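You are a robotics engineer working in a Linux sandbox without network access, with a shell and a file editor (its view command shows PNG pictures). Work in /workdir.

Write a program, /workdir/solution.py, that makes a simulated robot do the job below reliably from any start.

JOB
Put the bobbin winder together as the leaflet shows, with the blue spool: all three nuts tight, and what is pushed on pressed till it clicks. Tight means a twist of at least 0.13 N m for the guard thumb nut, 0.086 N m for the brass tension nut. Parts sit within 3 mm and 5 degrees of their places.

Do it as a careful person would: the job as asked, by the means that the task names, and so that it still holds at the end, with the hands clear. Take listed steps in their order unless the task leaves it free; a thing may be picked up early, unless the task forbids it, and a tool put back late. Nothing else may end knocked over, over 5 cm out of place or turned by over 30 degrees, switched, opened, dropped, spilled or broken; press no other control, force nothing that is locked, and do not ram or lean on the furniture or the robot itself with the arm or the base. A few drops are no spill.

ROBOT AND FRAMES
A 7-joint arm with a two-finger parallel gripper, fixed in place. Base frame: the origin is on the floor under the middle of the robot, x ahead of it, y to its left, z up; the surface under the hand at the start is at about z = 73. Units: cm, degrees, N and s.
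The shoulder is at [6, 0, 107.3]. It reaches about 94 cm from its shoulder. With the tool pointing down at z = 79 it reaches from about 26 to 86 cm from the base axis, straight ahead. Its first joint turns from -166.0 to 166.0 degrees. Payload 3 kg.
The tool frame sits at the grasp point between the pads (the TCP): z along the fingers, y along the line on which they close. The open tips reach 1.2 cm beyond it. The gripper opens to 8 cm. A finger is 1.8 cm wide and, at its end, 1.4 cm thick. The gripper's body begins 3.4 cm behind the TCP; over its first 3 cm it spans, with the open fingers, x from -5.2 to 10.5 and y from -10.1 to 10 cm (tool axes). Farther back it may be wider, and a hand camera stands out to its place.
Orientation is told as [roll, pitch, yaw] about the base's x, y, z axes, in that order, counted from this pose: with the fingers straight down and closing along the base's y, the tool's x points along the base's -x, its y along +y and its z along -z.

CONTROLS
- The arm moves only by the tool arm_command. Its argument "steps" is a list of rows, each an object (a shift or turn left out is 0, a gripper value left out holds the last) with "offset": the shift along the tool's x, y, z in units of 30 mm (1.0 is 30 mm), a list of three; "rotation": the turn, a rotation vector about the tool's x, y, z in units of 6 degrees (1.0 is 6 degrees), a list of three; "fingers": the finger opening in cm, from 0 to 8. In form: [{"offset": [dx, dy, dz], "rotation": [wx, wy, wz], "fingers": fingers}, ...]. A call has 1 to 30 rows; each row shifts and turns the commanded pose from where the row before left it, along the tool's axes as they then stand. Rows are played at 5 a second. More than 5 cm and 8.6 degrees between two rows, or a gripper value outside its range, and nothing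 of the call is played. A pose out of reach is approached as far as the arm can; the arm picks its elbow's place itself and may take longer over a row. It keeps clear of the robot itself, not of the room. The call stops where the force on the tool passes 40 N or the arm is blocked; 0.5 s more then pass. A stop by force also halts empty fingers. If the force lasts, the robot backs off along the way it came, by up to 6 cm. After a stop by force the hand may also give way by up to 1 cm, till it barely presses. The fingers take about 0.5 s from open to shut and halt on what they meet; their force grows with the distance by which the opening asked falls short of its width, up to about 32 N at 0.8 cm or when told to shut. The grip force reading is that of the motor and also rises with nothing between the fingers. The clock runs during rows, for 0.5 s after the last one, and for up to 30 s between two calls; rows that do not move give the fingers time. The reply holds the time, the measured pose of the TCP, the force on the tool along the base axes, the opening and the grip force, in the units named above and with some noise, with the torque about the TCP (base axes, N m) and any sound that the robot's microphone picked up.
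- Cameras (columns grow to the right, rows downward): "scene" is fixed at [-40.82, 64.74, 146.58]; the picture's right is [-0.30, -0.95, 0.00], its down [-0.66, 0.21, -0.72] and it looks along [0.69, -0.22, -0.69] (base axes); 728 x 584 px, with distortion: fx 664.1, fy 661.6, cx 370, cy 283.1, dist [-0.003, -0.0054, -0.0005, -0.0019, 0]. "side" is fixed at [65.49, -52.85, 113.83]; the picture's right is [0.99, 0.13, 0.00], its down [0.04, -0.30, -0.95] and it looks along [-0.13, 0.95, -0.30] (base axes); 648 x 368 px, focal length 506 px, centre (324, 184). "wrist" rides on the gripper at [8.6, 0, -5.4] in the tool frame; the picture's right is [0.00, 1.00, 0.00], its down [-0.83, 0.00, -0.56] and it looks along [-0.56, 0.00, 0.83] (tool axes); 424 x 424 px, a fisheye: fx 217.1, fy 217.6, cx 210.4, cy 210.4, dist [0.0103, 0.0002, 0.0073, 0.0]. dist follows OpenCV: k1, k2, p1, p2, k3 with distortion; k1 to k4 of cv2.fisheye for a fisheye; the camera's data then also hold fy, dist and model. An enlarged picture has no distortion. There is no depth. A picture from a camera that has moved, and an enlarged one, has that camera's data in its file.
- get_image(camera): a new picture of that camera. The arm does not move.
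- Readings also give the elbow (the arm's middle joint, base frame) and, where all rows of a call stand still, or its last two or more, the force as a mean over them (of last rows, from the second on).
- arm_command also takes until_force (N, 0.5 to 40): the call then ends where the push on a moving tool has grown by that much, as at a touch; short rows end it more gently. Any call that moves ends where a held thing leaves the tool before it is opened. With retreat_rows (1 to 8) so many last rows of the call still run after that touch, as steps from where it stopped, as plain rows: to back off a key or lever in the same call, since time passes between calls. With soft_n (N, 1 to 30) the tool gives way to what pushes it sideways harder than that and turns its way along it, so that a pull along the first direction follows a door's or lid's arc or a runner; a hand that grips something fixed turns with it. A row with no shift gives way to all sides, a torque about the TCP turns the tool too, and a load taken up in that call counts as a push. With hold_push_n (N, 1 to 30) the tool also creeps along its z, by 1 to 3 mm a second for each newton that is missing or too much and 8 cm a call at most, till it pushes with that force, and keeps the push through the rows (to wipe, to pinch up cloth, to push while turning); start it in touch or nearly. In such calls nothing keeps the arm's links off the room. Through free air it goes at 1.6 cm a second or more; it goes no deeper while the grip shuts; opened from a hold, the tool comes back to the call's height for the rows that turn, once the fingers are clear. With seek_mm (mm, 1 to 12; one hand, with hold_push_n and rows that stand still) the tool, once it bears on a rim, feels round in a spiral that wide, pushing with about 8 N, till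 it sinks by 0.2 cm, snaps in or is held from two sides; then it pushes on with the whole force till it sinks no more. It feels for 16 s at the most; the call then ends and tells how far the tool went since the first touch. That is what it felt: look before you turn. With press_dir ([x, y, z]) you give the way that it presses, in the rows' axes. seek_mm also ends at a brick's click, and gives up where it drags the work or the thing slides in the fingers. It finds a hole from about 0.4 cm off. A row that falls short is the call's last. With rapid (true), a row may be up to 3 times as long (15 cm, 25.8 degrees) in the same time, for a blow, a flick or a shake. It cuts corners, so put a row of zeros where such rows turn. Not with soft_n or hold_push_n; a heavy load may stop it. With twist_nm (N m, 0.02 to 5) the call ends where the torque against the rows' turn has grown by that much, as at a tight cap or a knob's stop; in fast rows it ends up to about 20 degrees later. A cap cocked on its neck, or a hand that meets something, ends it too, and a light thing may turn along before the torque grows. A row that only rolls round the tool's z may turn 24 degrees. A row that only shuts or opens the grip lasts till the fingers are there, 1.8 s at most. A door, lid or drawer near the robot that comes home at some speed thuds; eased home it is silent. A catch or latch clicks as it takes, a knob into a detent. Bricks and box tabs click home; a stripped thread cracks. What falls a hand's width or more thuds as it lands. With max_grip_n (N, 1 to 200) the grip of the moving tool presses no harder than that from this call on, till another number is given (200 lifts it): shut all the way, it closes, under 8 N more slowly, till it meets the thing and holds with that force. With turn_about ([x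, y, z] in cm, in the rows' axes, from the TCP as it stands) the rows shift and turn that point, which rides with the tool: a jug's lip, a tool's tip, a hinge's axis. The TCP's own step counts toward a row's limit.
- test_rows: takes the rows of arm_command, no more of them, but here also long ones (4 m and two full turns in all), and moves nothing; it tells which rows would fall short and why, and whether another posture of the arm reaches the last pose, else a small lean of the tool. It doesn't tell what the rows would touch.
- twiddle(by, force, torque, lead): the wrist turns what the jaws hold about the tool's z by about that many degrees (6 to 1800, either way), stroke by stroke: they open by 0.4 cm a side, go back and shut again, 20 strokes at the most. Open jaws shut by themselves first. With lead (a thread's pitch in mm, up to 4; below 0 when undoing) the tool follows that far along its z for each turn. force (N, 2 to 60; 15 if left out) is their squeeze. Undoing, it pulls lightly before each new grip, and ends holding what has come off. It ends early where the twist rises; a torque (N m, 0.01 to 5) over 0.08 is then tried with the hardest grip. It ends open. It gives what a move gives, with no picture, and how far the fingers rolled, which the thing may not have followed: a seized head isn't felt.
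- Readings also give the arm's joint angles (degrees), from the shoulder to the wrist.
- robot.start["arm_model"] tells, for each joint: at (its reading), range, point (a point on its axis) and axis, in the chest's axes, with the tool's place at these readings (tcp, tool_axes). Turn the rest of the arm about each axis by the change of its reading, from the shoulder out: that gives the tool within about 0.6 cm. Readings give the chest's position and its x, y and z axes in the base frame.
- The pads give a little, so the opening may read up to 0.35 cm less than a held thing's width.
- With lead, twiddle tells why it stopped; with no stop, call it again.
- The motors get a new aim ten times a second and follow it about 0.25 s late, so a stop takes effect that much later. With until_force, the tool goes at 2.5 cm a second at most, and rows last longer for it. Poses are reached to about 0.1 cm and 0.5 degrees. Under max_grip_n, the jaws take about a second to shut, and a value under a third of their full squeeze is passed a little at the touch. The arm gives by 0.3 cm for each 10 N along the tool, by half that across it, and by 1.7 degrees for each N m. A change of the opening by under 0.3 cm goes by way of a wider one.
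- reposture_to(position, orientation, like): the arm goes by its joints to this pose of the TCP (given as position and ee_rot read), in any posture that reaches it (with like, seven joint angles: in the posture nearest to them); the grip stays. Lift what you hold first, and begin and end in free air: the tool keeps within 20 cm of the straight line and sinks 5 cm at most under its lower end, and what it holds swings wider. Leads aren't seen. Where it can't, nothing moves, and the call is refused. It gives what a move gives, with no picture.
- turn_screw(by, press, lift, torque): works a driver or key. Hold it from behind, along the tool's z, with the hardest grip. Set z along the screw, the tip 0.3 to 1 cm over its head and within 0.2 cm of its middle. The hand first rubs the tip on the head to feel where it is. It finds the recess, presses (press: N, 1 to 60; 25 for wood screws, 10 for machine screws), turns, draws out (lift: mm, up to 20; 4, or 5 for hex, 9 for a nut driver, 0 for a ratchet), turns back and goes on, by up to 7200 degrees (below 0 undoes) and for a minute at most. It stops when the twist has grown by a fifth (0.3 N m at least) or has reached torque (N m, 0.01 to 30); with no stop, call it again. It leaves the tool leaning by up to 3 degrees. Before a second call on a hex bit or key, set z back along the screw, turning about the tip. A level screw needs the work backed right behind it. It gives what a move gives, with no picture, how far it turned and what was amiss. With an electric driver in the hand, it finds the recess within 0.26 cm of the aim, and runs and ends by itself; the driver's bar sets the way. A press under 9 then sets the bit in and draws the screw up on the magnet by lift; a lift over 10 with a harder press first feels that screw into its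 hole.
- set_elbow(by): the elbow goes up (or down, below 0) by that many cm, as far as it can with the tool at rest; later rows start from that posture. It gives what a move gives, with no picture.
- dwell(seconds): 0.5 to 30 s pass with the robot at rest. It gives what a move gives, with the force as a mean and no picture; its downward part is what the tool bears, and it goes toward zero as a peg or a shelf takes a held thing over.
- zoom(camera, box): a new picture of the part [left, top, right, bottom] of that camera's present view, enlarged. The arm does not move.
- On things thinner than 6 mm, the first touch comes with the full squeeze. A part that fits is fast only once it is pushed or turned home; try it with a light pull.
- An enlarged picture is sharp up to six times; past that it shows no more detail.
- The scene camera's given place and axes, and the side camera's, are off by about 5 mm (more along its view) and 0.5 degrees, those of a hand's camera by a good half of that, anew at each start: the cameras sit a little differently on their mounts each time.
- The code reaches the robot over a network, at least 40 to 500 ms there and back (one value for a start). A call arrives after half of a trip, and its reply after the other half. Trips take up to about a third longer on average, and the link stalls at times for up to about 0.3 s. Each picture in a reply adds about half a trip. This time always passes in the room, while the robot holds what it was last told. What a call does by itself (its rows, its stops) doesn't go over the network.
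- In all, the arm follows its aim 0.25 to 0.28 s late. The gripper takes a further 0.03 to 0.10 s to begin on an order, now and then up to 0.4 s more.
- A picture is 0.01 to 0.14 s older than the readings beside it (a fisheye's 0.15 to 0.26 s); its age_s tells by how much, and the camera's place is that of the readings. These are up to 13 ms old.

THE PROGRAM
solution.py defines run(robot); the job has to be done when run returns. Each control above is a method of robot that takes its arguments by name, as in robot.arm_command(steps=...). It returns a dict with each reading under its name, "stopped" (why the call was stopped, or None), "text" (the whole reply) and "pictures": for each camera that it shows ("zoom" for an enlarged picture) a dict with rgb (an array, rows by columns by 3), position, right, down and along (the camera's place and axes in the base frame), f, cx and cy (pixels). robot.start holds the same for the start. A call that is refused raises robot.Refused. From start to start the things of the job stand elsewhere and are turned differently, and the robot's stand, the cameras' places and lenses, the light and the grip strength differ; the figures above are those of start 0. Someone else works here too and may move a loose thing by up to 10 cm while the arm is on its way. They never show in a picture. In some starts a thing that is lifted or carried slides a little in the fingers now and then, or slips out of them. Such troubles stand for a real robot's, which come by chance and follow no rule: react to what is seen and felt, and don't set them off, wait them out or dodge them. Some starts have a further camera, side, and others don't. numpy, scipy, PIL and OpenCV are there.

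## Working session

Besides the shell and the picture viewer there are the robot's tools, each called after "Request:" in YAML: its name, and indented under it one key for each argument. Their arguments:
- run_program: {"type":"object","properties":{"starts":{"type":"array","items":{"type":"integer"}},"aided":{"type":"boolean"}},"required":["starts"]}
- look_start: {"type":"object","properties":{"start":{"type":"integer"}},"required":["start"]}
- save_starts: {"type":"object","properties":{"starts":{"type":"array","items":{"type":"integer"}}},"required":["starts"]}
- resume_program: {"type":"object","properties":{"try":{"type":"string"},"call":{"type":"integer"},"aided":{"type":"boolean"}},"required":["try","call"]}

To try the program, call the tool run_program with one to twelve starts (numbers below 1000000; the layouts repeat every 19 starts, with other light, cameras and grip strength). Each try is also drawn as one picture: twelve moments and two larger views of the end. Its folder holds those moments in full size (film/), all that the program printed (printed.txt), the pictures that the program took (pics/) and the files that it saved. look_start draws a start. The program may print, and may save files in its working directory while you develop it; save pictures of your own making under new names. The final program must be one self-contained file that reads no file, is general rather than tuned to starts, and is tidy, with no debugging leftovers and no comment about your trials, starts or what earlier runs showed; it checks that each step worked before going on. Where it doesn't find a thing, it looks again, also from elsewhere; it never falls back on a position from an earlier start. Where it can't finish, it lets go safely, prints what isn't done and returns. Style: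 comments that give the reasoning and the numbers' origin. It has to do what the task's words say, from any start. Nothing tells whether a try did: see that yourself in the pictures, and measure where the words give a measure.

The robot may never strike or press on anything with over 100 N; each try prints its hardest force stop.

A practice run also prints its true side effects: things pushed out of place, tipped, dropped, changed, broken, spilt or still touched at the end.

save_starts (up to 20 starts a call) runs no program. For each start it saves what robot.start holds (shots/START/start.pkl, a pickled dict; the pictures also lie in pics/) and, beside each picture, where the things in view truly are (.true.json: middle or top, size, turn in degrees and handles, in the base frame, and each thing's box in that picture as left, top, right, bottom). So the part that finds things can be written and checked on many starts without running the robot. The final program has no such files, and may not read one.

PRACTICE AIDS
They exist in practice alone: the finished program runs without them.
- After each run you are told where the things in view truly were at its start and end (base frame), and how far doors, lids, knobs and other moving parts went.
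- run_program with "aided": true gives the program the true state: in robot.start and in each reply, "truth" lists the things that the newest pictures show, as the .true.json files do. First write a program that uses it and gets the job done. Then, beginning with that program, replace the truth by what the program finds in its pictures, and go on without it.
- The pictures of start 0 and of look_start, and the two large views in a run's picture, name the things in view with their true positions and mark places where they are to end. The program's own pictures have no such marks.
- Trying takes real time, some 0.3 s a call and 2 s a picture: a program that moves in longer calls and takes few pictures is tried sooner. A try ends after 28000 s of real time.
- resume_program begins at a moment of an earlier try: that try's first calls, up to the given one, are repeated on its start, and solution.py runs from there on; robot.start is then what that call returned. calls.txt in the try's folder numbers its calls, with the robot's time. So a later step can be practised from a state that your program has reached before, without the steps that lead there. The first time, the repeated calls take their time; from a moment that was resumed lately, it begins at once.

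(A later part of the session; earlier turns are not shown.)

```bash
cd /workdir; cat src/c_vision.py
```

```text
# ----------------------------------------------------------------------------------------------
# Fitting shapes to the edges in the wrist camera's pictures.
# ----------------------------------------------------------------------------------------------

class Lens:
    """The wrist camera on its mount. `error` is how it truly sits, relative to its given place."""

    def __init__(self, picture, tool):
        self.data = {key: picture[key] for key in ('f', 'fy', 'cx', 'cy', 'dist')}
        self.side = picture['rgb'].shape[0]
        self.given = tool.inverse() * camera_pose(picture)
        self.error = Pose()
        self.wood = np.zeros(2, np.float32)     # the table's tint under this camera's colour cast

    @property
    def mount(self):
        return self.given * self.error

    def box(self, point, half):
        """The zoom box that shows `half` cm round a point given in the camera's frame."""
        rim = (point[:2] + half * np.array([(-1, 0), (0, -1), (1, 0), (0, 1)])) / max(point[2], 1.0)
        c = self.data
        matrix = np.array([[c['f'], 0, c['cx']], [0, c['fy'], c['cy']], [0, 0, 1]])
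        uv = cv2.fisheye.distortPoints(rim[None], matrix, np.asarray(c['dist'], float))[0]
        low = np.clip(np.round([uv[0, 0], uv[1, 1]]), 0, self.side - 24)
        high = np.clip(np.round([uv[2, 0], uv[3, 1]]), low + 24, self.side)
        return [int(v) for v in (*low, *high)]


def camera_pose(picture):
    axes = np.stack([picture['right'], picture['down'], picture['along']], 1)
    u, _, v = np.linalg.svd(axes)
    return Pose(picture['position'], u @ v)


class View:
    """An enlarged wrist picture, which has no distortion, and where it was taken from."""

    def __init__(self, picture, lens, gap):
        self.rgb, self.lens, self.gap = picture['rgb'], lens, gap
        self.f, self.centre = picture['f'], np.array([picture['cx'], picture['cy']])
        self.given = camera_pose(picture)
        self.tool = self.given * lens.given.inverse()
        self.blockers = []          # (shape, pose) of what is known to stand in the way
        self._placed = None, None

    @property
    def camera(self):
        if self._placed[0] is not self.lens.error:
            self._placed = self.lens.error, self.given * self.lens.error
        return self._placed[1]

    def smooth(self):
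        return cv2.GaussianBlur(self.rgb.astype(np.float32), (0, 0), 0.7)

    def tint(self):
        return tints(self.smooth) - self.lens.wood

    def shade(self):
        """The log of each pixel's brightness over that of the wood round it."""
        level = np.log(self.smooth.mean(2) + DARK)
        wood = (off_wood(self.tint) < 0.08).astype(np.float32)
        size = (int(self.scale(self.on_plane(np.array(level.shape) / 2, TABLE)) * 2.5) * 2 + 1,) * 2
        usual = (level * wood).sum() / max(wood.sum(), 1.0)
        return level - (cv2.blur(level * wood, size) + 0.01 * usual) / (cv2.blur(wood, size) + 0.01)

    def foreign(self):
        """From 0 to 1, how plainly each pixel shows something other than wood. Polished steel mirrors
        the wood's tint, but is much darker or brighter than a shadow or the grain makes it."""
        return np.clip(np.maximum((off_wood(self.tint) - 0.07) / 0.1, (np.abs(self.shade) - 0.22) / 0.2), 0, 1)

    def project(self, points):
        q = self.camera.local(points)
        return self.centre + self.f * q[..., :2] / np.maximum(q[..., 2:], 0.1)

    def rays(self, uv):
        q = (np.asarray(uv, float) - self.centre) / self.f
        return np.concatenate([q, np.ones_like(q[..., :1])], -1) @ self.camera.R.T

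    def on_plane(self, uv, z):
        rays, eye = self.rays(uv), self.camera.p
        return eye + rays * (z - eye[2]) / np.minimum(rays[..., 2:], -1e-3)

    def scale(self, point):
        """Pixels to the cm at a point."""
        return self.f / max(self.camera.local(point)[2], 0.1)

    def inside(self, uv, margin=2):
        return ((uv >= margin) & (uv <= np.array(self.rgb.shape[1::-1]) - 1 - margin)).all(-1)

    def blocked(self, points):
        """Which points the fingers or a known thing hide."""
        eye, hidden = self.camera.p, np.zeros(len(points), bool)
        if not len(points):
            return hidden
        middle = points.mean(0)
        ray, spread = eye - middle, np.linalg.norm(points - middle, axis=1).max()
        for shape, pose in [(finger_shape(self.gap), self.tool), *self.blockers]:
            to = pose(shape.middle) - middle
            if norm(to - ray * min(max(to @ ray / (ray @ ray), 0.0), 1.0)) < spread + shape.size:
                hidden |= shape.hides(pose.local(points), pose.local(eye), -0.03)
        return hidden

    def silhouette(self, shape, pose, corner=(0, 0), size=None, zoom=1.0):
        """The mask of the pixels that a shape covers, in the whole picture or in a scaled window of it."""
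        mask = np.zeros(size or self.rgb.shape[:2], np.uint8)
        uv = np.clip((self.project(pose(shape.corners)) - corner + 0.5) * zoom - 0.5, -2000, 2000)
        for hull in np.split(np.int32(uv * 16), shape.splits):
            cv2.fillConvexPoly(mask, cv2.convexHull(hull), 1, shift=4)
        return mask

    def colours(self, uv):
        uv = np.asarray(uv, np.float32).reshape(len(uv), -1, 2)
        return cv2.remap(self.smooth, uv, None, cv2.INTER_LINEAR, borderMode=cv2.BORDER_REPLICATE)

    def outline(self, shape, pose):
        """The shape's visible edge points: in space, in the picture, and their normals there."""
        points, tangents = shape.edges(pose.local(self.camera.p))
        points, tangents = pose(points), tangents @ pose.R.T
        uv = self.project(points)
        along = self.project(points + 0.01 * tangents) - uv
        length = np.linalg.norm(along, axis=1)
        # A line that points at the camera has no direction in the picture.
        keep = self.inside(uv) & (length > 0.002 * self.scale(pose.p))
        keep[keep] = ~self.blocked(points[keep])
        normals = along[keep][:, ::-1] * (1, -1) / length[keep, None]
        return points[keep], uv[keep], normals

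    def edge_offsets(self, uv, normals, reach):
        """For each point, the offset along its normal to the likeliest edge, and that edge's
        strength from 0 to 1."""
        steps = np.arange(-int(np.ceil(reach)) - 2, int(np.ceil(reach)) + 3)
        line = uv[:, None] + steps[:, None] * normals[:, None]
        aside = 1.5 * normals[:, None, ::-1] * (1, -1)
        profile = (self.colours(line - aside) + self.colours(line) + self.colours(line + aside)) / 3
        slope = (profile[:, 2:] - profile[:, :-2]) / 2 / (profile.mean(1, keepdims=True) + DARK)
        contrast = np.linalg.norm(slope @ CONTRAST.T, axis=2)
        before, here, after = contrast[:, :-2], contrast[:, 1:-1], contrast[:, 2:]
        strength = here ** 2 / (here ** 2 + FAINT ** 2) * ((here >= before) & (here > after))
        liking = np.sqrt(here) * strength * np.exp(-0.5 * (steps[2:-2] / reach) ** 2 * 2)
        rows, best = np.arange(len(uv)), liking.argmax(1)
        a, b, c = before[rows, best], here[rows, best], after[rows, best]
        return steps[2:-2][best] + np.clip((a - c) / (2 * (a - 2 * b + c) - 1e-9), -0.5, 0.5), strength[rows, best]


DARK = 10.0         # grey levels added before dividing by brightness, so that grain in the dark isn't an edge
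FAINT = 0.015       # the relative change per pixel of an edge that counts half; wood grain stays below it
# Brightness and two colour differences; colour counts double because shadows hardly change it.
CONTRAST = np.array([[0.33, 0.34, 0.33], [1.4, -1.4, 0.0], [0.0, -1.2, 1.2]], np.float32)


def tints(rgb):
    """Log ratios of red to blue (warmth) and of both to green (purple); shadows leave them alone."""
    r, g, b = np.moveaxis(np.log(rgb + DARK / 2), -1, 0)
    return np.stack([r - b, r + b - 2 * g], -1)


BOARD_TINT = np.array([0.2, -0.07], np.float32)     # the boards' darkest grain, counted from the table's tint


def off_wood(tint):
    """How far tints are from the range between the table's and the boards'."""
    along = np.clip(tint @ BOARD_TINT / (BOARD_TINT @ BOARD_TINT), 0, 1)
    return np.linalg.norm(tint - along[..., None] * BOARD_TINT, axis=-1)


def edge_equations(view, shape, pose, reach):
    """One equation for each edge point: gradient . shift of the point = offset, with a weight."""
    points, uv, normals = view.outline(shape, pose)
    if not len(points):
        return np.zeros((0, 3)), np.zeros((0, 3)), np.zeros(0), np.zeros(0)
    offsets, strength = view.edge_offsets(uv, normals, reach)
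    camera = view.camera
    q = camera.local(points)
    gradient = np.column_stack([normals, -(normals * q[:, :2]).sum(1) / q[:, 2]]) * view.f / q[:, 2:]
    return points, gradient @ camera.R.T, offsets, strength


def robust_step(jacobian, offsets, strength, scale, stiffness, pull):
    """Least squares that shrugs off stray edges; `stiffness` ties the step to `pull`."""
    step = np.zeros(jacobian.shape[1])
    for tolerance in (2 * scale, scale, scale):
        weight = strength / (1 + ((offsets - jacobian @ step) / tolerance) ** 2) ** 2
        weighted = jacobian.T * weight / max(scale, 1.0) ** 2
        step = np.linalg.solve(weighted @ jacobian + np.diag(stiffness), weighted @ offsets + stiffness * pull)
    return step


FREE = (1.0, 1.0, 1.0, 20.0, 20.0, 20.0)        # how far a fit may go: shifts and turns, in base axes
UPRIGHT = (1.0, 1.0, 1.0, 1e-3, 1e-3, 20.0)
RESTING = (1.0, 1.0, 1e-4, 1e-3, 1e-3, 20.0)


def fit(views, shape, pose, freedom=FREE, reach=0.2):
    """The pose near the given one at which the shape's edges lie on the pictures' edges."""
    start, stiffness = pose, 1 / np.square(freedom)
    pixels = reach * max(view.scale(pose.p) for view in views)
    for width in [*np.geomspace(max(pixels, 2.5), 2.5, 5), 2.0]:
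        parts = [edge_equations(view, shape, pose, width) for view in views]
        points, gradient, offsets, strength = (np.concatenate(part) for part in zip(*parts))
        middle = pose(shape.middle)
        jacobian = np.hstack([gradient, np.radians(cross(points - middle, gradient))])
        pull = np.concatenate([start(shape.middle) - middle, turn_vector(start.R @ pose.R.T)])
        step = robust_step(jacobian, offsets, strength, width / 3, stiffness, pull)
        pose = pose.turned(step[3:], middle).shifted(step[:3])
    return pose


def agreement(views, shape, pose):
    """The share of the shape's edges that the pictures bear out, and how many were in sight."""
    parts = [edge_equations(view, shape, pose, 2.0)[2:] for view in views]
    offsets, strength = (np.concatenate(part) for part in zip(*parts))
    return float((strength * np.exp(-0.5 * (offsets / 1.2) ** 2)).sum() / max(len(offsets), 1)), len(offsets)


def calibrate(views, shape, pose, reaches):
    """Fits an upright shape and the camera's error on its mount together. The views have to differ
    in the hand's turn and lean, since only that tells the one from the other."""
    lens = views[0].lens
    stiffness = 1 / np.square([2, 2, 2, 1e-3, 1e-3, 20, 0.3, 0.3, 0.3, 0.4, 0.4, 0.4])
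    for reach in reaches:
        rows = []
        for view in views:
            width = max(reach * view.scale(pose.p), 2.0)
            points, gradient, offsets, strength = edge_equations(view, shape, pose, width)
            camera = view.camera
            jacobian = np.hstack([gradient, np.radians(cross(points - pose.p, gradient)), -gradient @ camera.R,
                                  -np.radians(cross(points - camera.p, gradient)) @ camera.R])
            rows.append((jacobian * 2 / width, offsets * 2 / width, strength))
        pull = np.concatenate([np.zeros(6), -lens.error.p, -turn_vector(lens.error.R)])
        step = robust_step(*(np.concatenate(part) for part in zip(*rows)), 0.7, stiffness, pull)
        pose = pose.turned(step[3:6]).shifted(step[:3])
        lens.error = lens.error * Pose(step[6:9], turn(step[9:]))
    return pose


def finger_shape(gap, known={}):
    """The two fingers at an opening, in the tool's frame."""
    gap = round(gap, 2)
    if gap not in known:
        # The task's 1.8 cm by 1.4 cm at the end; the thicker part behind it as the side camera shows it.
        steps = [(0.0, 1.45, -0.95, 0.95, 0.9), (1.1, 2.1, -1.7, -0.95, 0.95), (1.3, 2.65, -3.8, -1.7, 1.05)]
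        known[gap] = Shape(boxes=[(0, side * (gap + a + b) / 2, z0, z1, half, (b - a) / 2)
                                  for a, b, z0, z1, half in steps for side in (-1, 1)], spacing=1.0)
    return known[gap]
```

```bash
cd /workdir; cat src/d_things.py src/e_arm.py
```

```text
# ----------------------------------------------------------------------------------------------
# The things. Their sizes were measured by fitting these shapes to enlarged wrist pictures.
# ----------------------------------------------------------------------------------------------

TABLE = 73.0                        # the table's height as the task gives it
BODY_SIZE, BODY_HEIGHT = (12.5, 7.0), 4.2

# Places on the body, from the middle of its top; x runs to the right as the leaflet's view from above has it.
SPOOL_BOSS, POST_BOSS, TENSION_STUD = (-8.5, 3.0), (0.5, -4.5), (-6.0, -4.2)
PULLEY_PIN, WHEEL_PIN, KNOB_PIN = (2.5, 3.0), (6.07, 3.0), (7.5, -4.2)
GUARD_STUDS = (0.0, 3.0), (10.2, 3.0)


def stud(top):
    return (top - 0.1, 0.3), (top, 0.3, 0.2)


def pin(top):
    return (top - 0.25, 0.3), (top, 0.3, 0.12)


def eye(z, r):
    points, tangents = circle(0, 0, 0, r, 0.12)
    return points[:, [0, 2, 1]] + Z * z, tangents[:, [0, 2, 1]]


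FITTINGS = dict(
    pieces=(lathe((1.3, 0.9), at=SPOOL_BOSS) + lathe((1.3, 0.9), at=POST_BOSS)
            + lathe(*stud(3.0), at=GUARD_STUDS[0]) + lathe(*stud(3.0), at=GUARD_STUDS[1])
            + lathe((0.2, 0.465), *pin(1.33), at=PULLEY_PIN) + lathe((0.2, 0.57), *pin(1.77), at=WHEEL_PIN)
            + lathe((0.2, 0.59), *pin(1.33), at=KNOB_PIN) + lathe((0.78, 0.9), *stud(4.0), at=TENSION_STUD)),
    holes=[(*SPOOL_BOSS, 1.3, 0.445, 1), (*POST_BOSS, 1.3, 0.445, 1)])
BODY = Shape(**FITTINGS, boxes=[(0, 0, -BODY_HEIGHT, 0, *BODY_SIZE)])
# The case's edges are rounded, so exact fits go by the fittings alone.
BODY_TOP = Shape(**FITTINGS, spacing=0.12)

PULLEY = Shape(lathe((1.2, 1.0)), holes=bore(0.33, 0, 1.2))
WHEEL = Shape(lathe((1.0, 2.45), (2.6, 0.7), *pin(3.9)), holes=[(0, 0, 1.0, 2.1, 1)])
GUARD = Shape(boxes=[(0, 0, 0, 1.9, 6.3, 2.9)],
              holes=[(-5.1, 0, 1.9, 0.365, 1), (5.1, 0, 1.9, 0.365, 1), (0.97, 0, 1.9, 0.83, 1)])
THUMB_NUT = Shape(lathe((0.3, 0.7), (1.3, 1.1)), holes=bore(0.335, 0, 1.3))
POST = Shape(lathe((0.25, 0.12, 0.3), (1.25, 0.3), (3.5, 0.6)), wires=[eye(4.15, 0.57), eye(4.15, 0.41)])
KNOB = Shape(lathe((1.75, 1.38, 1.3)))
BOBBIN = Shape(lathe((0.1, 1.25), (1.0, 0.46), (1.1, 1.25)), holes=bore(0.32, 0, 1.1))
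DISC = Shape(lathe((0.28, 1.3), start=0.12), holes=bore(0.36, 0, 0.4))
SPRING = Shape(lathe((1.4, 0.74)), holes=bore(0.35, 0, 1.4))
BRASS_NUT = Shape(lathe((0.3, 0.7), (1.3, 1.3)), holes=bore(0.335, 0, 1.3))
SPOOL_PIN = Shape(lathe((0.25, 0.12, 0.3), (1.2, 0.3), (2.2, 0.89), *pin(9.2)))
FELT = Shape(lathe((0.4, 2.0)), holes=bore(0.38, 0, 0.4))
SPOOL = Shape(lathe((0.17, 1.7), (5.03, 1.62), (5.2, 1.7)), holes=bore(0.36, 0, 5.2))
CAP = Shape(lathe((0.3, 1.6), (1.6, 0.8)), holes=bore(0.33, 0, 1.6))

TABLE_SIZE = (61.0, 25.0)           # half the table's length, and half the depth of its near part
LEAFLET = Shape(boxes=[(0, 0.1, 0, 30.2, 21.0, 0.1)], spacing=0.2)
LEAFLET_LEAN = Pose((0, 0, 0), turn(-30 * X))

# The two boards, from the middle of their tops: the left has shouldered pegs and a socket, the right a socket.
BOARD_SIZE, BOARD_HEIGHT = (13.5, 14.5), 0.8
BOARD = Shape(boxes=[(0, 0, -BOARD_HEIGHT, 0, *BOARD_SIZE)], spacing=0.2)
PEGS, PEG_SHOULDER = [(10.0, -10.5), (4.0, -10.5), (0.0, -1.0)], 0.8
SOCKETS, SOCKET_FLOOR = [(9.0, -1.0), (8.5, 9.0)], 0.2
SOCKET = Shape(lathe((1.4, 1.19)), holes=[(0, 0, 1.4, 0.355, 1)])
BOARDS = [Shape(lathe((1.4, 1.19), at=SOCKETS[0]) + lathe((0.5, 0.26), at=(-2.5, -10.5))
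                + [piece for peg in PEGS for piece in lathe((PEG_SHOULDER, 0.7), (1.3, 0.26), at=peg)], BOARD.boxes),
          Shape(lathe((1.4, 1.19), at=SOCKETS[1]), BOARD.boxes)]


class Kind:
    """A kind of part. The pads hold it between the heights `band`, where it is `width` across, with the
    fingertips down to the height `tips`. `symmetry` counts the turns about its axis at which it looks
    the same (0 for a round part), and `shades` bounds its brightness beside the wood's."""

    def __init__(self, name, shape, colour, band, width, tips, symmetry=0, reversible=False, shades=(-9, 9)):
        self.name, self.shape, self.colour, self.shades = name, shape, colour, shades
        self.band, self.width, self.tips = band, width, tips
        self.symmetry, self.reversible = symmetry, reversible


# The fingertips end about 0.25 cm short of what lies under them, where a part is taken and where it goes.
KINDS = {kind.name: kind for kind in (
    Kind('drive wheel', WHEEL, 'grey', (1.0, 2.6), 1.4, 1.25),
    Kind('motor pulley', PULLEY, 'brass', (0.0, 1.2), 2.0, 0.25, reversible=True),
    Kind('wheel guard', GUARD, 'teal', (0.0, 1.9), 5.8, 0.3, symmetry=1),
    Kind('thumb nut', THUMB_NUT, 'grey', (0.3, 1.3), 2.25, 0.3, shades=(-9, -0.25)),
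    Kind('guide post', POST, 'grey', (1.25, 3.5), 1.2, 1.55, symmetry=2),
    Kind('speed knob', KNOB, 'red', (0.0, 1.75), 2.76, 0.3),
    Kind('bobbin', BOBBIN, 'grey', (0.0, 1.1), 2.5, 0.15, reversible=True),
    Kind('tension disc', DISC, 'grey', (0.0, 0.4), 2.6, -0.3, reversible=True),
    Kind('spring', SPRING, 'grey', (0.0, 1.4), 1.5, 0.25, reversible=True),
    Kind('brass nut', BRASS_NUT, 'brass', (0.3, 1.3), 2.65, 0.3),
    Kind('spool pin', SPOOL_PIN, 'grey', (2.2, 8.9), 0.6, 4.9),
    Kind('felt pad', FELT, 'red', (0.0, 0.4), 4.0, -0.3, reversible=True),
    Kind('blue spool', SPOOL, 'blue', (0.2, 5.0), 3.3, 2.4, reversible=True),
    Kind('spool cap', CAP, 'grey', (0.3, 1.6), 1.6, 0.5, shades=(0.1, 9)),
    Kind('green spool', SPOOL, 'green', (0.2, 5.0), 3.3, 2.4, reversible=True))}


class Step:
    """A part's place on the body. It meets its pin, stud or hole at height `entry` and ends at `z`."""

    def __init__(self, name, at, z, entry, clicks=False, torque=0.0, on=None):
        self.kind, self.seat, self.depth = KINDS[name], Pose((*at, z)), entry - z
        self.clicks, self.torque, self.on = clicks, torque, on


# The leaflet's steps in order. The heights are the sums of the sizes above.
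STEPS = [
    Step('drive wheel', WHEEL_PIN, 0.2, 1.77),
    Step('motor pulley', PULLEY_PIN, 0.2, 1.33, clicks=True),
    Step('wheel guard', (5.1, 3.0), 0.0, 4.1),
    Step('thumb nut', GUARD_STUDS[0], 1.9, 3.0, torque=0.13),
    Step('thumb nut', GUARD_STUDS[1], 1.9, 3.0, torque=0.13),
    Step('guide post', POST_BOSS, 0.05, 1.3, clicks=True),
    Step('speed knob', KNOB_PIN, 0.2, 1.33, clicks=True),
    Step('bobbin', WHEEL_PIN, 2.8, 4.1, clicks=True, on='drive wheel'),
    Step('tension disc', TENSION_STUD, 0.78, 4.0),
    Step('tension disc', TENSION_STUD, 1.18, 4.0),
    Step('spring', TENSION_STUD, 1.58, 4.0),
    Step('brass nut', TENSION_STUD, 2.98, 4.0, torque=0.086),
    Step('spool pin', SPOOL_BOSS, 0.1, 1.3, clicks=True),
    Step('felt pad', SPOOL_BOSS, 2.3, 9.3, on='spool pin'),
    Step('blue spool', SPOOL_BOSS, 2.7, 9.3, on='spool pin'),
    Step('spool cap', SPOOL_BOSS, 7.9, 9.3, clicks=True, on='spool pin'),
]


class Thing:
    def __init__(self, kind, pose=None):
        self.kind, self.shape, self.pose = kind, kind.shape, pose
        self.lost = pose is None        # then `pose`, if any, is where it was last seen

    @property
    def middle(self):
        return self.pose(self.shape.middle)


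# ----------------------------------------------------------------------------------------------
# Moving the arm.
# ----------------------------------------------------------------------------------------------

ROW_SHIFT, ROW_TURN = 4.5, 8.0      # a little under the 5 cm and 8.6 degrees that a row may have
ROWS_A_CALL = 30
# Joint 7 ends at -209 and 119 degrees and reads about azimuth - yaw, so the hand's yaw counted
# from the arm's direction (its twist) can run from -119 to 209; this keeps clear of both ends.
TWIST_RANGE = (-105.0, 195.0)


class Stuck(Exception):
    """An attempt didn't work; the message says why."""


def hand_pose(p, yaw, lean=0.0):
    """The tool pointing down at a yaw; `lean` swings the fingers away from the camera's side."""
    return Pose(p, turn(Z * yaw) @ TOOL_DOWN @ turn(-Y * lean))


def twist_and_tilt(tool):
    """A tool's orientation as its twist and the rotation vector of its tilt, both from the arm's direction."""
    R = turn(-Z * azimuth(tool.p)) @ tool.R
    tilt = swing(-Z, R[:, 2])
    return wrap(bearing(-(tilt.T @ R)[:, 0]), np.mean(TWIST_RANGE)), turn_vector(tilt)


def within_reach(tool, slack=0.0):
    """A quick guess at whether the arm can hold a pose; test_rows has the last word."""
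    twist, _ = twist_and_tilt(tool)
    # From robot.start['arm_model']: joint 7 is 21 cm behind the TCP and 8.8 cm from the wrist's
    # middle, which gets 72 cm from the shoulder with the elbow straight.
    back = tool.p - 21.0 * tool.axis - SHOULDER
    along = back @ tool.axis
    stretch = np.hypot(along, norm(back - along * tool.axis) - 8.8)
    return TWIST_RANGE[0] - 8 * slack <= twist <= TWIST_RANGE[1] + 8 * slack and 27.0 < stretch < STRETCH + slack


STRETCH = 71.3


def between(a, b, share):
    return Pose(a.p + share * (b.p - a.p), turn(share * turn_vector(b.R @ a.R.T)) @ a.R)


def straight(a, b, step=ROW_SHIFT):
    """Poses along the straight way from a to b, without a."""
    count = int(max(norm(b.p - a.p) / step, norm(turn_vector(b.R @ a.R.T)) / ROW_TURN)) + 1
    return [between(a, b, s) for s in np.arange(1, count + 1) / count]


def arc(a, b):
    """Poses from a to b round the robot, turning the hand the way that joint 7 allows."""
    ends = [np.array([azimuth(t.p), radius(t.p), t.p[2], twist, *tilt])
            for t in (a, b) for twist, tilt in [twist_and_tilt(t)]]
    ends[1][0] = wrap(ends[1][0], ends[0][0])

    def at(s):
        direction, r, z, twist, *tilt = ends[0] + s * (ends[1] - ends[0])
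        return Pose(flat(SHOULDER) + r * heading(direction) + z * Z,
                    turn(Z * direction) @ turn(tilt) @ turn(Z * twist) @ TOOL_DOWN)

    probes = [at(s) for s in np.linspace(0, 1, 13)]
    longest = max(max(norm(v.p - u.p) / ROW_SHIFT, norm(turn_vector(v.R @ u.R.T)) / ROW_TURN)
                  for u, v in zip(probes, probes[1:]))
    count = int(12 * longest) + 1
    return [at(s) for s in np.arange(1, count + 1) / count]


def rows_along(start, poses):
    return [{'offset': (before.local(after.p) / 3).round(6).tolist(),
             'rotation': (turn_vector(before.R.T @ after.R) / 6).round(6).tolist()}
            for before, after in zip([start, *poses], poses)]


def tool_pose(reading):
    return Pose(reading['position'],
                Rotation.from_euler('xyz', reading['ee_rot'], degrees=True).as_matrix() @ TOOL_DOWN)


class Arm:
    """The robot's controls in terms of poses, with the newest readings."""

    def __init__(self, robot):
        self.robot, self.reading = robot, robot.start
        self.aim = self.tool            # the pose from which the next row counts, as far as it can be told
        self.lens = Lens(robot.start['pictures']['wrist'], self.tool)
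        self.clicked = False

    @property
    def tool(self):
        return tool_pose(self.reading)

    @property
    def gap(self):
        return self.reading['finger_gap']

    def command(self, rows, **options):
        """Plays rows. Returns why they were stopped, or None."""
        self.reading = self.robot.arm_command(steps=rows, **options)
        self.clicked |= any('heard' in line and ('snap' in line or 'click' in line)
                            for line in self.reading['text'].splitlines())
        self.aim = self.tool
        return self.reading['stopped']

    def follow(self, poses, fingers=None, rest=0, **options):
        """Moves through the poses and stands still for `rest` rows. Returns why it stopped, or None."""
        poses = [*poses, *[poses[-1] if poses else self.aim] * rest]
        for first in range(0, len(poses), ROWS_A_CALL):
            part = poses[first:first + ROWS_A_CALL]
            rows = rows_along(self.aim, part)
            if fingers is not None:
                rows[0]['fingers'] = float(np.clip(fingers, 0, 8))
            if self.command(rows, **options):
                break
            # The arm scatters by about 0.5 mm round its aim at each move, so only half of a small miss is real.
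            if norm(self.tool.p - part[-1].p) < 0.25 and not {'soft_n', 'hold_push_n'} & set(options):
                self.aim = between(part[-1], self.tool, 0.5)
        return self.reading['stopped']

    def line(self, goal, step=ROW_SHIFT, **options):
        return self.follow(straight(self.aim, goal, step), **options)

    def reaches(self, poses):
        """Whether the robot itself finds a way through the poses; a few long rows stand for them."""
        few = poses[::-1][::len(poses) // ROWS_A_CALL + 1][::-1]
        return 'every row is in reach' in self.robot.test_rows(steps=rows_along(self.aim, few))['text']

    def look(self, point, half):
        """An enlarged wrist picture that shows `half` cm round a point."""
        box = self.lens.box((self.tool * self.lens.mount).local(point), half)
        return View(self.robot.zoom(camera='wrist', box=box)['pictures']['zoom'], self.lens, self.gap)

    def viewpoint(self, point, yaw, lean, distance, off_axis=0.0):
        """The tool's pose at which the camera sees a point `off_axis` degrees above its picture's middle."""
        camera = hand_pose((0, 0, 0), yaw, lean) * self.lens.mount
        return hand_pose(point - camera(distance * turn(X * off_axis) @ Z), yaw, lean)
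```

```bash
cd /workdir; cat src/f_room.py src/g_search.py
```

```text
# ----------------------------------------------------------------------------------------------
# What stands where, and whether the hand has room.
# ----------------------------------------------------------------------------------------------

def box_skin(xs, ys, zs, spacing):
    """Points on the faces of a box."""
    ticks = [np.linspace(a, b, int(np.ceil(abs(b - a) / spacing)) + 1) for a, b in (xs, ys, zs)]
    grid = np.stack(np.meshgrid(*ticks, indexing='ij'), -1)
    skin = np.ones(grid.shape[:3], bool)
    skin[1:-1, 1:-1, 1:-1] = False
    return grid[skin]


def hand_skin():
    """Points on the hand behind the fingers, in the tool's frame, as the side camera shows it."""
    palm = box_skin((-1, 1), (-10.2, 10.2), (-10.8, -3.5), 0.7)
    palm[:, 0] *= np.interp(palm[:, 2], (-10.8, -3.5), (2.7, 1.9))
    corners = np.array([(9.6, -5.0), (10.9, -7.0), (8.8, -8.5), (7.5, -6.6), (9.6, -5.0), (8.8, -8.5), (2.7, -9.2)])
    camera = [(x, y, z) for a, b in zip(corners, corners[1:]) for x, z in np.linspace(a, b, 6) for y in (-1.4, 0, 1.4)]
    wrist = [circle(0, 0, z, 5.0, 1.5)[0] for z in np.arange(-11, -26, -2.0)]
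    return np.vstack([palm, camera, box_skin((-5.2, -2.9), (-2, 2), (-8.3, -4.5), 0.9),
                      box_skin((-2.5, 2.5), (-8.8, 10.7), (-14.5, -10.8), 1.9), *wrist])


HAND = hand_skin()


@functools.cache
def finger_skin(gap):
    """Points on the fingers at an opening; what touches reaches the task's 1.2 cm beyond the TCP."""
    return np.vstack([box_skin((-min(a, 0.9), min(a, 0.9)), (y - b, y + b), (z0, TIP if z1 > 0 else z1), 0.45)
                      for _, y, z0, z1, a, b in finger_shape(gap).boxes])


TIP = 1.2


class Room:
    """What is known of the table and all that stands on it."""

    def __init__(self):
        self.level = TABLE
        self.table = self.leaflet = self.body = None
        self.boards = []
        self.loose = [Thing(step.kind) for step in STEPS] + [Thing(KINDS['green spool'])]
        self.mounted = []               # things whose poses count from the body's

    def solids(self, skip=()):
        """The shapes and poses of all that is known, but for the things (or the shape BODY) in `skip`."""
        solids = [(LEAFLET, self.leaflet), (BODY, self.body), *zip(BOARDS, self.boards)]
        return ([(shape, pose) for shape, pose in solids if pose is not None and shape not in skip]
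                + [(thing.shape, self.body * thing.pose) for thing in self.mounted if thing not in skip]
                + [(thing.shape, thing.pose) for thing in self.loose if not thing.lost and thing not in skip])

    def ground(self, points):
        """The height of the table or board under points."""
        on_board = np.any([within(board, BOARD_SIZE, points) for board in self.boards], 0)
        return self.level + BOARD_HEIGHT * on_board

    def clearance(self, points, skip=(), enough=3.0):
        """How near points come to anything, up to `enough`."""
        nearest = min(enough, points[:, 2].min() - self.level)
        for shape, pose in self.solids(skip):
            local = pose.local(points)
            near = (local[:, 2] < shape.top + nearest) & (np.hypot(local[:, 0], local[:, 1]) < shape.radius + nearest)
            if near.any():
                nearest = min(nearest, shape.distance(local[near]).min())
            if nearest < 0:
                break
        return nearest


# ----------------------------------------------------------------------------------------------
# Finding the table, the boards, the leaflet and the body.
# ----------------------------------------------------------------------------------------------

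CELL = 0.3


def table_tint(views):
    """Wood is warmer than the floor, the leaflet and the body, and the table is the paler two thirds of it."""
    tint = np.vstack([tints(view.smooth[::6, ::6]).reshape(-1, 2) for view in views])
    split = tint[:, 0].mean()
    for _ in range(10):
        split = (np.median(tint[tint[:, 0] > split, 0]) + np.median(tint[tint[:, 0] <= split, 0])) / 2
    wood = tint[tint[:, 0] > split]
    return np.median(wood[wood[:, 0] < np.percentile(wood[:, 0], 67)], axis=0)


class Plan:
    """The pictures laid out as a map, seen from above."""

    def __init__(self, views, middle, half):
        ticks = np.arange(-half, half + CELL / 2, CELL)
        self.views = views
        self.points = np.stack([*np.meshgrid(middle[0] + ticks, middle[1] + ticks), np.zeros((len(ticks),) * 2)], -1)

    def draw(self, layers, z, unseen):
        """The mean of one layer for each view, on the plane at height z; NaN in a layer counts as not seen."""
        total, count = np.zeros((2, *self.points.shape[:2]), np.float32)
        for view, layer in zip(self.views, layers):
            uv = view.project(self.points + Z * z).astype(np.float32)
            values = cv2.remap(layer, uv, None, cv2.INTER_LINEAR)
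            seen = view.inside(uv) & ~np.isnan(values)
            total[seen] += values[seen]
            count += seen
        return np.where(count > 0, total / np.maximum(count, 1), np.float32(unseen))

    def rectangle(self, image, size, yaws, allowed=True, open_back=False):
        """The place of the rectangle with these half sizes that stands out best from its surroundings.
        Its weakest side counts as much as all of them, so a long edge or a corner won't do."""
        count = len(image)
        a, b = (round(half / CELL) for half in size)
        strip = round(0.9 / CELL)
        best = -np.inf, None
        for yaw in yaws:
            matrix = cv2.getRotationMatrix2D(((count - 1) / 2,) * 2, float(yaw), 1)
            turned = cv2.warpAffine(image, matrix, (count, count), borderValue=0.5)
            sides = []
            for axis, half, box in ((1, a, (2 * strip + 1, 2 * b + 1)), (0, b, (2 * a + 1, 2 * strip + 1))):
                mean = cv2.blur(turned, box)
                sides += [np.roll(mean, -side * (half - strip), axis) - np.roll(mean, -side * (half + strip), axis)
                          for side in (-1, 1)]
            sides = sides[:3] if open_back else sides
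            score = (sum(sides) / len(sides) + np.minimum.reduce(sides)) / 2
            score = cv2.warpAffine(score, matrix, (count, count), flags=cv2.WARP_INVERSE_MAP) * allowed
            cell = np.unravel_index(score.argmax(), score.shape)
            best = max(best, (score[cell], standing(self.points[cell], yaw)), key=lambda found: found[0])
        return best[1]


def within(pose, size, points, margin=0.0):
    """Which points lie over a rectangle with these half sizes, grown by a margin."""
    return (np.abs(pose.local(points)[..., :2]) < np.add(size, margin)).all(-1)


def coolness(view):
    """1 for the floor, the leaflet and the body, whose warmth is 0.2 or more under the table's; 0 for wood."""
    return np.clip(view.tint[..., 0] / -0.2, 0, 1)


def find_furniture(room, views, facing):
    """Places the table, the boards and the leaflet; says whether the pictures bear them all out."""
    plan = Plan(views, flat(SHOULDER) + 55 * heading(facing), 80)
    cool = plan.draw(map(coolness, views), room.level, 0.5)
    room.table = plan.rectangle(1 - cool, TABLE_SIZE, facing - 90 + np.arange(-45, 45), open_back=True)
    on_table = within(room.table, TABLE_SIZE, plan.points, 10.0)

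    foot = plan.rectangle(cool, (21.0, 1.2), room.table.yaw + np.arange(-45, 45, 1.5), on_table, open_back=True)
    room.leaflet = Pose(foot((0, -1.2, room.level)), foot.R) * LEAFLET_LEAN

    top = room.level + BOARD_HEIGHT
    warm = plan.draw([np.clip(view.tint[..., 0] / 0.12, 0, 1) for view in views], top, 0.5)
    side = room.table.local(plan.points)[..., 0]
    room.boards = [plan.rectangle(warm, BOARD_SIZE, room.table.yaw + np.arange(-30, 30, 1.5), on_table & half)
                   .shifted(Z * top) for half in (side < 0, side > 0)]
    return fit_furniture(room, views, 0.7)


def fit_furniture(room, views, reach):
    room.leaflet = fit(views, LEAFLET, room.leaflet.shifted(Z * (room.level - room.leaflet.p[2])), RESTING, reach)
    room.boards = [fit(views, BOARD, board.shifted(Z * (room.level + BOARD_HEIGHT - board.p[2])), RESTING, reach)
                   for board in room.boards]
    return min(agreement(views, shape, pose)[0]
               for shape, pose in [(LEAFLET, room.leaflet), *((BOARD, board) for board in room.boards)]) > 0.3


def find_body(room, views, middle, half):
    """The body's pose near `middle`, or None. Its fittings tell which end is which."""
    plan = Plan(views, middle, half)
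    top = room.level + BODY_HEIGHT
    leaflet = (room.leaflet * LEAFLET_LEAN.inverse()).local(plan.points)
    allowed = within(room.table, TABLE_SIZE, plan.points) & ((leaflet[..., 1] < 0) | (np.abs(leaflet[..., 0]) > 21))
    case = plan.rectangle(plan.draw(map(coolness, views), top, 0.5), BODY_SIZE, np.arange(0, 180, 2), allowed)
    ends = [fit(views, BODY, case.shifted(Z * top).turned(Z * way), RESTING, 0.6) for way in (0, 180)]
    ends = [fit(views, BODY_TOP, end, RESTING, 0.3) for end in ends]
    marks = [agreement(views, BODY_TOP, end)[0] for end in ends]
    return ends[int(np.argmax(marks))] if max(marks) > 0.35 else None
```

```bash
cd /workdir; cat src/h_parts.py src/j_scout.py
```

```text
# ----------------------------------------------------------------------------------------------
# Telling the parts apart.
# ----------------------------------------------------------------------------------------------

# Tints counted from the table's. A colour has a second, paler entry where the light glares on it.
PALETTE = [('grey', -0.42, 0.12), ('grey', -0.15, 0.05), ('grey', 0.15, -0.05), ('red', 0.7, 1.1), ('red', 0.35, 0.7),
           ('brass', 0.9, -0.65), ('brass', 0.1, -0.42), ('teal', -1.25, -0.6), ('teal', -0.85, -0.25),
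           ('green', -0.55, -0.95), ('blue', -1.1, 0.62)]


def colour_shares(tint):
    nearest = np.linalg.norm(tint[:, None] - np.array([entry[1:] for entry in PALETTE]), axis=2).argmin(1)
    shares = collections.Counter()
    for entry, count in zip(PALETTE, np.bincount(nearest, minlength=len(PALETTE))):
        shares[entry[0]] += count / max(len(tint), 1)
    return shares


def grown(mask, pixels):
    return np.uint8(cv2.distanceTransform(1 - mask, cv2.DIST_L2, 3) <= max(pixels, 1.0))


class Evidence:
    """A view, and which of its pixels are still to be accounted for by some part."""

    def __init__(self, view, room, skip=()):
        self.view = view
        view.blockers = room.solids(skip)
        rows, columns = view.rgb.shape[:2]
        ground = view.on_plane(np.stack(np.meshgrid(np.arange(columns), np.arange(rows)), -1), room.level)
        self.on_table = within(room.table, TABLE_SIZE, ground, -0.5)
        self.open = grown(view.silhouette(finger_shape(view.gap), view.tool), 0.4 * view.scale(view.tool.p)) == 0
        for shape, pose in view.blockers:
            if shape not in BOARDS:
                self.cover(shape, pose)

    def cover(self, shape, pose):
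        if self.view.camera.local(pose(shape.middle))[2] > 1.0:
            margin = min(0.3 * self.view.scale(pose(shape.middle)), 8)
            self.open &= grown(self.view.silhouette(shape, pose), margin) == 0

    @property
    def unexplained(self):
        return np.where(self.open & self.on_table, self.view.foreign, np.float32(np.nan))


class Chip:
    """A small, coarse window of a view round a spot, in which many guesses can be tried quickly."""
    SCALE = 7.0     # pixels to the cm

    def __init__(self, item, spot, half):
        self.view, side = item.view, 2 * round(half * self.SCALE)
        self.zoom = self.SCALE / self.view.scale(spot)
        self.corner = self.view.project(spot) - side / 2 / self.zoom
        signed = cv2.GaussianBlur(np.nan_to_num(item.unexplained - 0.5), (0, 0), 0.4 / self.zoom)
        matrix = np.column_stack([np.eye(2) * self.zoom, (0.5 - self.corner) * self.zoom - 0.5])
        self.signed = cv2.warpAffine(signed, matrix, (side, side))

    def response(self, shape, pose, shifts):
        """For level shifts of a pose, how much less like wood its silhouette is than a ring round it."""
        inner = self.view.silhouette(shape, pose, self.corner, self.signed.shape, self.zoom)
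        wider = grown(inner, 0.3 * self.SCALE)
        if not 0 < inner.sum() < wider.sum():
            return np.zeros(shifts.shape[:2], np.float32)
        x, y, width, height = cv2.boundingRect(wider)
        kernel = inner / np.float32(inner.sum()) - (wider - inner) / np.float32((wider - inner).sum())
        middle = pose(shape.middle)
        moved = (self.view.project(middle + shifts) - self.view.project(middle)) * self.zoom
        pad = int(np.abs(moved).max()) + 1
        around = np.pad(self.signed, pad)[y:y + height + 2 * pad, x:x + width + 2 * pad]
        scores = cv2.matchTemplate(around, kernel[y:y + height, x:x + width], cv2.TM_CCORR)
        return cv2.remap(scores, np.float32(moved + pad), None, cv2.INTER_LINEAR)


def slide(chips, shape, pose, slack):
    """The pose within `slack` of the given one whose silhouette does best, with its score."""
    ticks = np.linspace(-slack, slack, 21)
    shifts = np.stack([*np.meshgrid(ticks, ticks), np.zeros((len(ticks),) * 2)], -1)
    scores = sum(chip.response(shape, pose, shifts) for chip in chips) / len(chips)
    cell = np.unravel_index(scores.argmax(), scores.shape)
    return float(scores[cell]), pose.shifted(shifts[cell])


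def likeness(evidence, kind, pose):
    """How well a part at a pose accounts for the pictures, up to 1: by its silhouette against the wood,
    by its edges and by its colour. None if too little of it would be in sight."""
    cover, spill, tints_seen, shades, best_share, sight = [], [], [], [], 0.0, 0.0
    for item in evidence:
        view = item.view
        inner = view.silhouette(kind.shape, pose)
        shown = (inner > 0) & item.open
        if shown.sum() < max(0.3 * inner.sum(), 12):
            continue
        sight = max(sight, shown.sum() / inner.sum())
        width = 2 * round(0.25 * view.scale(pose.p)) + 1
        ring = cv2.dilate(inner, np.ones((width, width))) > inner
        cover.append(view.foreign[shown])
        spill.append(view.foreign[ring & item.open & item.on_table])
        shades.append(view.shade[shown].mean())
        tints_seen.append(view.tint[shown][::max(1, shown.sum() // 200)])
        best_share = max(best_share, colour_shares(tints_seen[-1])[kind.colour])
    if sight < 0.4:
        return None
    spill = np.concatenate(spill)
    silhouette = np.concatenate(cover).mean() - spill.sum() / max(len(spill), 1)
    shares, shade = colour_shares(np.vstack(tints_seen)), np.mean(shades)
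    wrong = 1 - sum(shares[colour] for colour in {'grey', kind.colour})
    flaws = wrong + 0.3 * max(0.0, 1 - best_share / 0.1) + max(0.0, kind.shades[0] - shade, shade - kind.shades[1])
    sharpest = max(item.view.scale(pose.p) for item in evidence)
    edges = agreement([item.view for item in evidence if item.view.scale(pose.p) > sharpest / 2], kind.shape, pose)[0]
    DEBUG[:] = silhouette, edges, flaws, sight
    return (silhouette + edges) / 2 - flaws


DEBUG = []


def resting_tilts(shape):
    """The tilts at which a shape can lie on a table: on a long side of its profile's hull."""
    if len(shape.boxes):
        return [0.0, 180.0]
    profile = [(side * r, z) for _, _, z0, z1, r0, r1 in shape.pieces for z, r in ((z0, r0), (z1, r1)) for side in (-1, 1)]
    hull = cv2.convexHull(np.float32(profile))[:, 0]
    tilts = {0}
    for a, b in zip(hull, np.roll(hull, -1, 0)):
        side = b - a
        if norm(side) > 0.95 and 0.0 < (shape.middle[1:] - a) @ side / (side @ side) < 1.0:
            tilts.add(abs(round(np.degrees(np.arctan2(side[1], side[0])))))
    return sorted(tilts)


def guesses(room, kind, spot):
    """The ways in which a part could rest with its middle over a spot."""
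    shape, poses = kind.shape, []
    rim = spot + min(shape.radius + 0.5, 3.0) * np.array([heading(a) for a in range(0, 360, 15)])
    heights = room.ground(rim)
    for tilt in resting_tilts(shape):
        if kind.reversible and tilt > 91:
            continue
        turns = 1 if tilt % 180 == 0 and kind.symmetry != 1 else 8 if kind.reversible or kind.symmetry == 1 else 16
        for yaw in np.arange(turns) * 22.5:
            pose = Pose((0, 0, 0), turn(Z * yaw) @ turn(Y * tilt))
            pose = pose.shifted(flat(spot - pose(shape.middle)) - Z * shape.lowest(pose))
            poses += [pose.shifted(Z * z) for z in np.unique(heights)]
            if tilt == 0 and np.ptp(heights) > 0:       # with one side up on a board's edge
                uphill = unit(flat(rim[heights == heights.max()].mean(0) - spot))
                slope = np.degrees(np.arcsin(min(BOARD_HEIGHT / (1.8 * shape.radius), 0.5)))
                poses.append(pose.turned(slope * cross(uphill, Z)).shifted(Z * (room.level + 0.45)))
    perches = [room.boards[0]((*peg, PEG_SHOULDER)) for peg in PEGS]
    perches += [board((*socket, SOCKET_FLOOR)) for board, socket in zip(room.boards, SOCKETS)]
    return poses + [Pose(perch) for perch in perches if norm(flat(perch - spot)) < 2.5]


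def recognise(evidence, room, kinds, spot, slack=2.0):
    """For the kinds of part that could be at a spot: {kind: (likeness, pose)}."""
    evidence = [item for item in evidence if item.view.inside(item.view.project(spot), 3)]
    chips = [Chip(item, spot, 10.0) for item in evidence]
    tried = sorted(((*slide(chips, kind.shape, pose, slack), kind) for kind in kinds
                    for pose in guesses(room, kind, spot) if chips), key=lambda guess: -guess[0])
    results, tries = {}, collections.Counter()
    for score, pose, kind in tried:
        if score < max(0.15, tried[0][0] - 0.3) or tries[kind] == 4:
            continue
        tries[kind] += 1
        for way in [pose] + ([pose.turned(pose.axis * 180)] if kind.symmetry == 1 else []):
            way = fit([item.view for item in evidence], kind.shape, way, SETTLING, 0.3)
            mark = likeness(evidence, kind, way)
            if mark is not None and mark > results.get(kind, (0.0,))[0]:
                results[kind] = mark, way
    return results


SETTLING = (1.0, 1.0, 0.03, 1.0, 1.0, 20.0)


def seeds(evidence, room, middle, half):
    """Where the pictures show something that no known thing accounts for: (spot, extent) of each patch."""
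    plan = Plan([item.view for item in evidence], middle, half)
    layer = plan.draw([item.unexplained for item in evidence], room.level + 1.0, 0.0)
    # Fill the parts' bores, then wipe out the thin shadows along the boards' edges.
    layer = cv2.morphologyEx(layer, cv2.MORPH_CLOSE, np.ones((3, 3)))
    layer = cv2.morphologyEx(layer, cv2.MORPH_OPEN, cv2.getStructuringElement(cv2.MORPH_CROSS, (3, 3)))
    layer = cv2.GaussianBlur(layer, (0, 0), 1.0)
    count, labels = cv2.connectedComponents(np.uint8(layer > 0.3))
    depth = cv2.GaussianBlur(cv2.distanceTransform(np.uint8(labels > 0), cv2.DIST_L2, 5), (0, 0), 1.0)
    patches = []
    for label in range(1, count):
        inside = labels == label
        points, weights = plan.points[inside], depth[inside]
        if layer[inside].sum() * CELL ** 2 > 0.45:      # half of what the spring, the smallest part, covers
            spot = points[weights > 0.9 * weights.max()]
            spot = spot[np.linalg.norm(spot - spot.mean(0), axis=1).argmin()]
            patches.append((spot + Z * (room.level + 1.0), np.linalg.norm(points - spot, axis=1).max()))
    return patches


LIKELY = 0.4


# ----------------------------------------------------------------------------------------------
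# Getting about and looking round.
# ----------------------------------------------------------------------------------------------

CARRY = 8.0         # the fingers and what they hold travel this far over the table, above any loose part
# Rounds over the table: the TCP's radius, height and lean, and the radius and half size of each picture.
# All are higher than the leaflet, which isn't known yet on the first round.
ROUNDS = [(58, 106, -15, [(46, 17), (75, 19)]), (66, 106, -28, [(52, 16), (78, 18)]), (50, 104, -10, [(40, 16), (68, 20)])]


class Scout:
    """Keeps the picture of the room up to date, and takes the hand through it."""

    def __init__(self, robot):
        self.arm, self.room = Arm(robot), Room()
        self.held = None                # a thing whose pose counts from the tool's
        # The scene camera is aimed at the work, which tells where to start looking.
        scene = camera_pose(robot.start['pictures']['scene'])
        self.facing = azimuth(scene.p + scene.axis * (TABLE - scene.p[2]) / scene.axis[2])
        self.rounds = 0

    def bulk(self):
        """Points on all that moves with the tool, in its frame, with the fingers at any opening."""
        load = [self.held.pose(self.held.shape.corners)] if self.held else []
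        return np.vstack([HAND, finger_skin(8.0), finger_skin(2.0), *load])

    def route(self, goal):
        """Straight up, round the robot and straight down, no higher than needed. None if there is no way."""
        start, bulk, room = self.arm.aim, self.bulk(), self.room

        def free(pose):
            points = pose(bulk)
            return points[:, 2].min() > room.level + CARRY and room.clearance(points, enough=2.0) >= 1.5

        def lifted(pose, height, widest):
            inward = max(0.0, radius(pose.p) - widest) * heading(azimuth(pose.p))
            return pose.shifted(Z * max(0.0, height - pose.p[2]) - inward)

        for widest, height in itertools.product((np.inf, 60.0), room.level + np.arange(CARRY + 1.5, 40, 2.5)):
            up, over = lifted(start, height, widest), lifted(goal, height, widest)
            across = arc(up, over)
            if all(within_reach(pose, 0.7) for pose in across) and all(map(free, [up, *across][::-1])):
                return straight(start, up) + across + straight(over, goal)
        return None

    def go(self, goal, fingers=None, rest=3):
        poses = self.route(goal)
        if poses is None:
            raise Stuck('there is no free way for the hand')
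        stopped = self.arm.follow(poses, fingers, rest)
        if stopped or norm(self.arm.tool.p - goal.p) > 1.0:
            raise Stuck(f'the hand did not arrive ({stopped})')

    def look(self, point, half, skip=()):
        view = self.arm.look(point, half)
        view.blockers = self.room.solids(skip)
        if self.held and self.held not in skip:
            view.blockers.append((self.held.shape, self.arm.tool * self.held.pose))
        return view

    def face(self, point, distance, twist=0.0, lean=0.0, off_axis=0.0, skip=()):
        """Takes the camera to where it sees a point, as near to the wished stance as the room allows."""
        changes = sorted(itertools.product((0, 25, -25, 55, -55, 90, -90, 135, 180), (0, 12, -12, 25, -25), (1, 1.3)),
                         key=lambda c: abs(c[0]) / 25 + abs(c[1]) / 12 + 5 * (c[2] - 1))
        bulk, around = self.bulk(), point + np.array([X, -X, Y, -Y]) * 0.8
        for blind in (False, True):
            for more_twist, more_lean, farther in changes:
                pose = self.arm.viewpoint(point, azimuth(point) + twist + more_twist, lean + more_lean,
                                          distance * farther, off_axis)
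                eye = (pose * self.arm.lens.mount).p
                hidden = any(shape.hides(at.local(around), at.local(eye)).any() for shape, at in self.room.solids(skip))
                if (within_reach(pose, -1.0) and (blind or not hidden) and pose(bulk)[:, 2].min() > self.room.level + 12
                        and self.room.clearance(pose(bulk)) > 2.0 and self.route(pose)):
                    return self.go(pose, None if self.held else 8.0, rest=4)
        raise Stuck('there is no room to look')

    def sweep(self):
        """Overlapping pictures of the whole table, from other places each time."""
        r, z, lean, tiles = ROUNDS[self.rounds % len(ROUNDS)]
        directions = self.facing + np.arange(-64, 65, 16) + (0, 6, -6, 3)[self.rounds % 4]
        self.rounds += 1
        if abs(wrap(azimuth(self.arm.tool.p) - directions[-1])) < abs(wrap(azimuth(self.arm.tool.p) - directions[0])):
            directions = directions[::-1]
        views = []
        for direction in directions:
            self.go(hand_pose(flat(SHOULDER) + r * heading(direction) + z * Z, direction, lean), 8.0)
            views += [self.look(flat(SHOULDER) + at * heading(direction) + self.room.level * Z, half) for at, half in tiles]
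        return views

    def survey(self):
        """Finds the furniture and the body, calibrates the camera on the body, then finds the parts."""
        room = self.room
        for _ in ROUNDS:
            room.leaflet, room.boards = None, []
            views = self.sweep()
            self.arm.lens.wood = table_tint(views)
            if find_furniture(room, views, self.facing):
                room.body = find_body(room, views, room.table.p, 60)
                if room.body is not None:
                    break
        else:
            raise Stuck('the table with the winder is not to be seen')
        self.calibrate()
        fit_furniture(room, views, 0.4)
        self.identify(views, room.table.p, 66)

    def calibrate(self):
        """Looks at the body from all round. The camera's given place is off by more than a pin's play."""
        room, views = self.room, []
        for twist, lean, distance, off_axis in ((-90, 0, 25, 0), (0, -25, 27, 10), (0, 25, 30, 0), (0, 0, 27, 15),
                                                (90, 0, 25, 0), (180, 0, 25, 0)):
            self.face(room.body.p + Z, distance, twist, lean, off_axis, skip=[BODY])
            views += [self.look(room.body((x, 0, 1)), 6.5, [BODY]) for x in (-5, 5)]
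        rough = calibrate(views, BODY, room.body, [0.6, 0.5, 0.5, 0.4, 0.3, 0.3, 0.2])
        room.body = calibrate(views, BODY_TOP, rough, [0.2, 0.1, 0.1, 0.05, 0.05])
        room.level = room.body.p[2] - BODY_HEIGHT
        log('CAL', room.body.p, room.body.yaw, agreement(views, BODY_TOP, room.body), self.arm.lens.error.p, turn_vector(self.arm.lens.error.R))

    def identify(self, views, middle, half):
        """Has a close look at each patch in the views that nothing accounts for, and shares out the
        lost things among them."""
        room = self.room
        evidence = [Evidence(view, room) for view in views]
        kinds = list(dict.fromkeys(thing.kind for thing in room.loose))
        finds, visited = [], []
        for _ in range(3):      # parts that touch make one patch, so what is left of it gets another look
            patches = [patch for patch in seeds(evidence, room, middle, half)
                       if all(norm(patch[0] - spot) > 1.2 for spot in visited)]
            while patches:
                spot, extent = patches.pop(int(np.argmin([norm(p[0] - self.arm.tool.p) for p in patches])))
                visited.append(spot)
                self.face(spot, 22.0)
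                TAG[0] = 'seed'
                close = Evidence(self.look(spot, np.clip(extent + 2.0, 3.5, 9.0)), room)
                for results in finds:
                    kind = max(results, key=lambda kind: results[kind][0])
                    close.cover(kind.shape, results[kind][1])
                results = recognise([close, *evidence], room, kinds, spot)
                log('SEED', spot, round(extent, 1), [(k.name, round(m, 2), int(p.tilt)) for k, (m, p) in sorted(results.items(), key=lambda r: -r[1][0])[:3]])
                if results and max(mark for mark, _ in results.values()) > LIKELY:
                    finds.append(results)
                    kind = max(results, key=lambda kind: results[kind][0])
                    for item in evidence:
                        item.cover(kind.shape, results[kind][1])
        marks = np.array([[results.get(thing.kind, (0.0,))[0] for results in finds] for thing in room.loose])
        for row, column in zip(*linear_sum_assignment(marks.reshape(len(room.loose), -1), maximize=True)):
            thing = room.loose[row]
            if marks[row, column] > LIKELY:
                thing.pose, thing.lost = finds[column][thing.kind][1], False
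```

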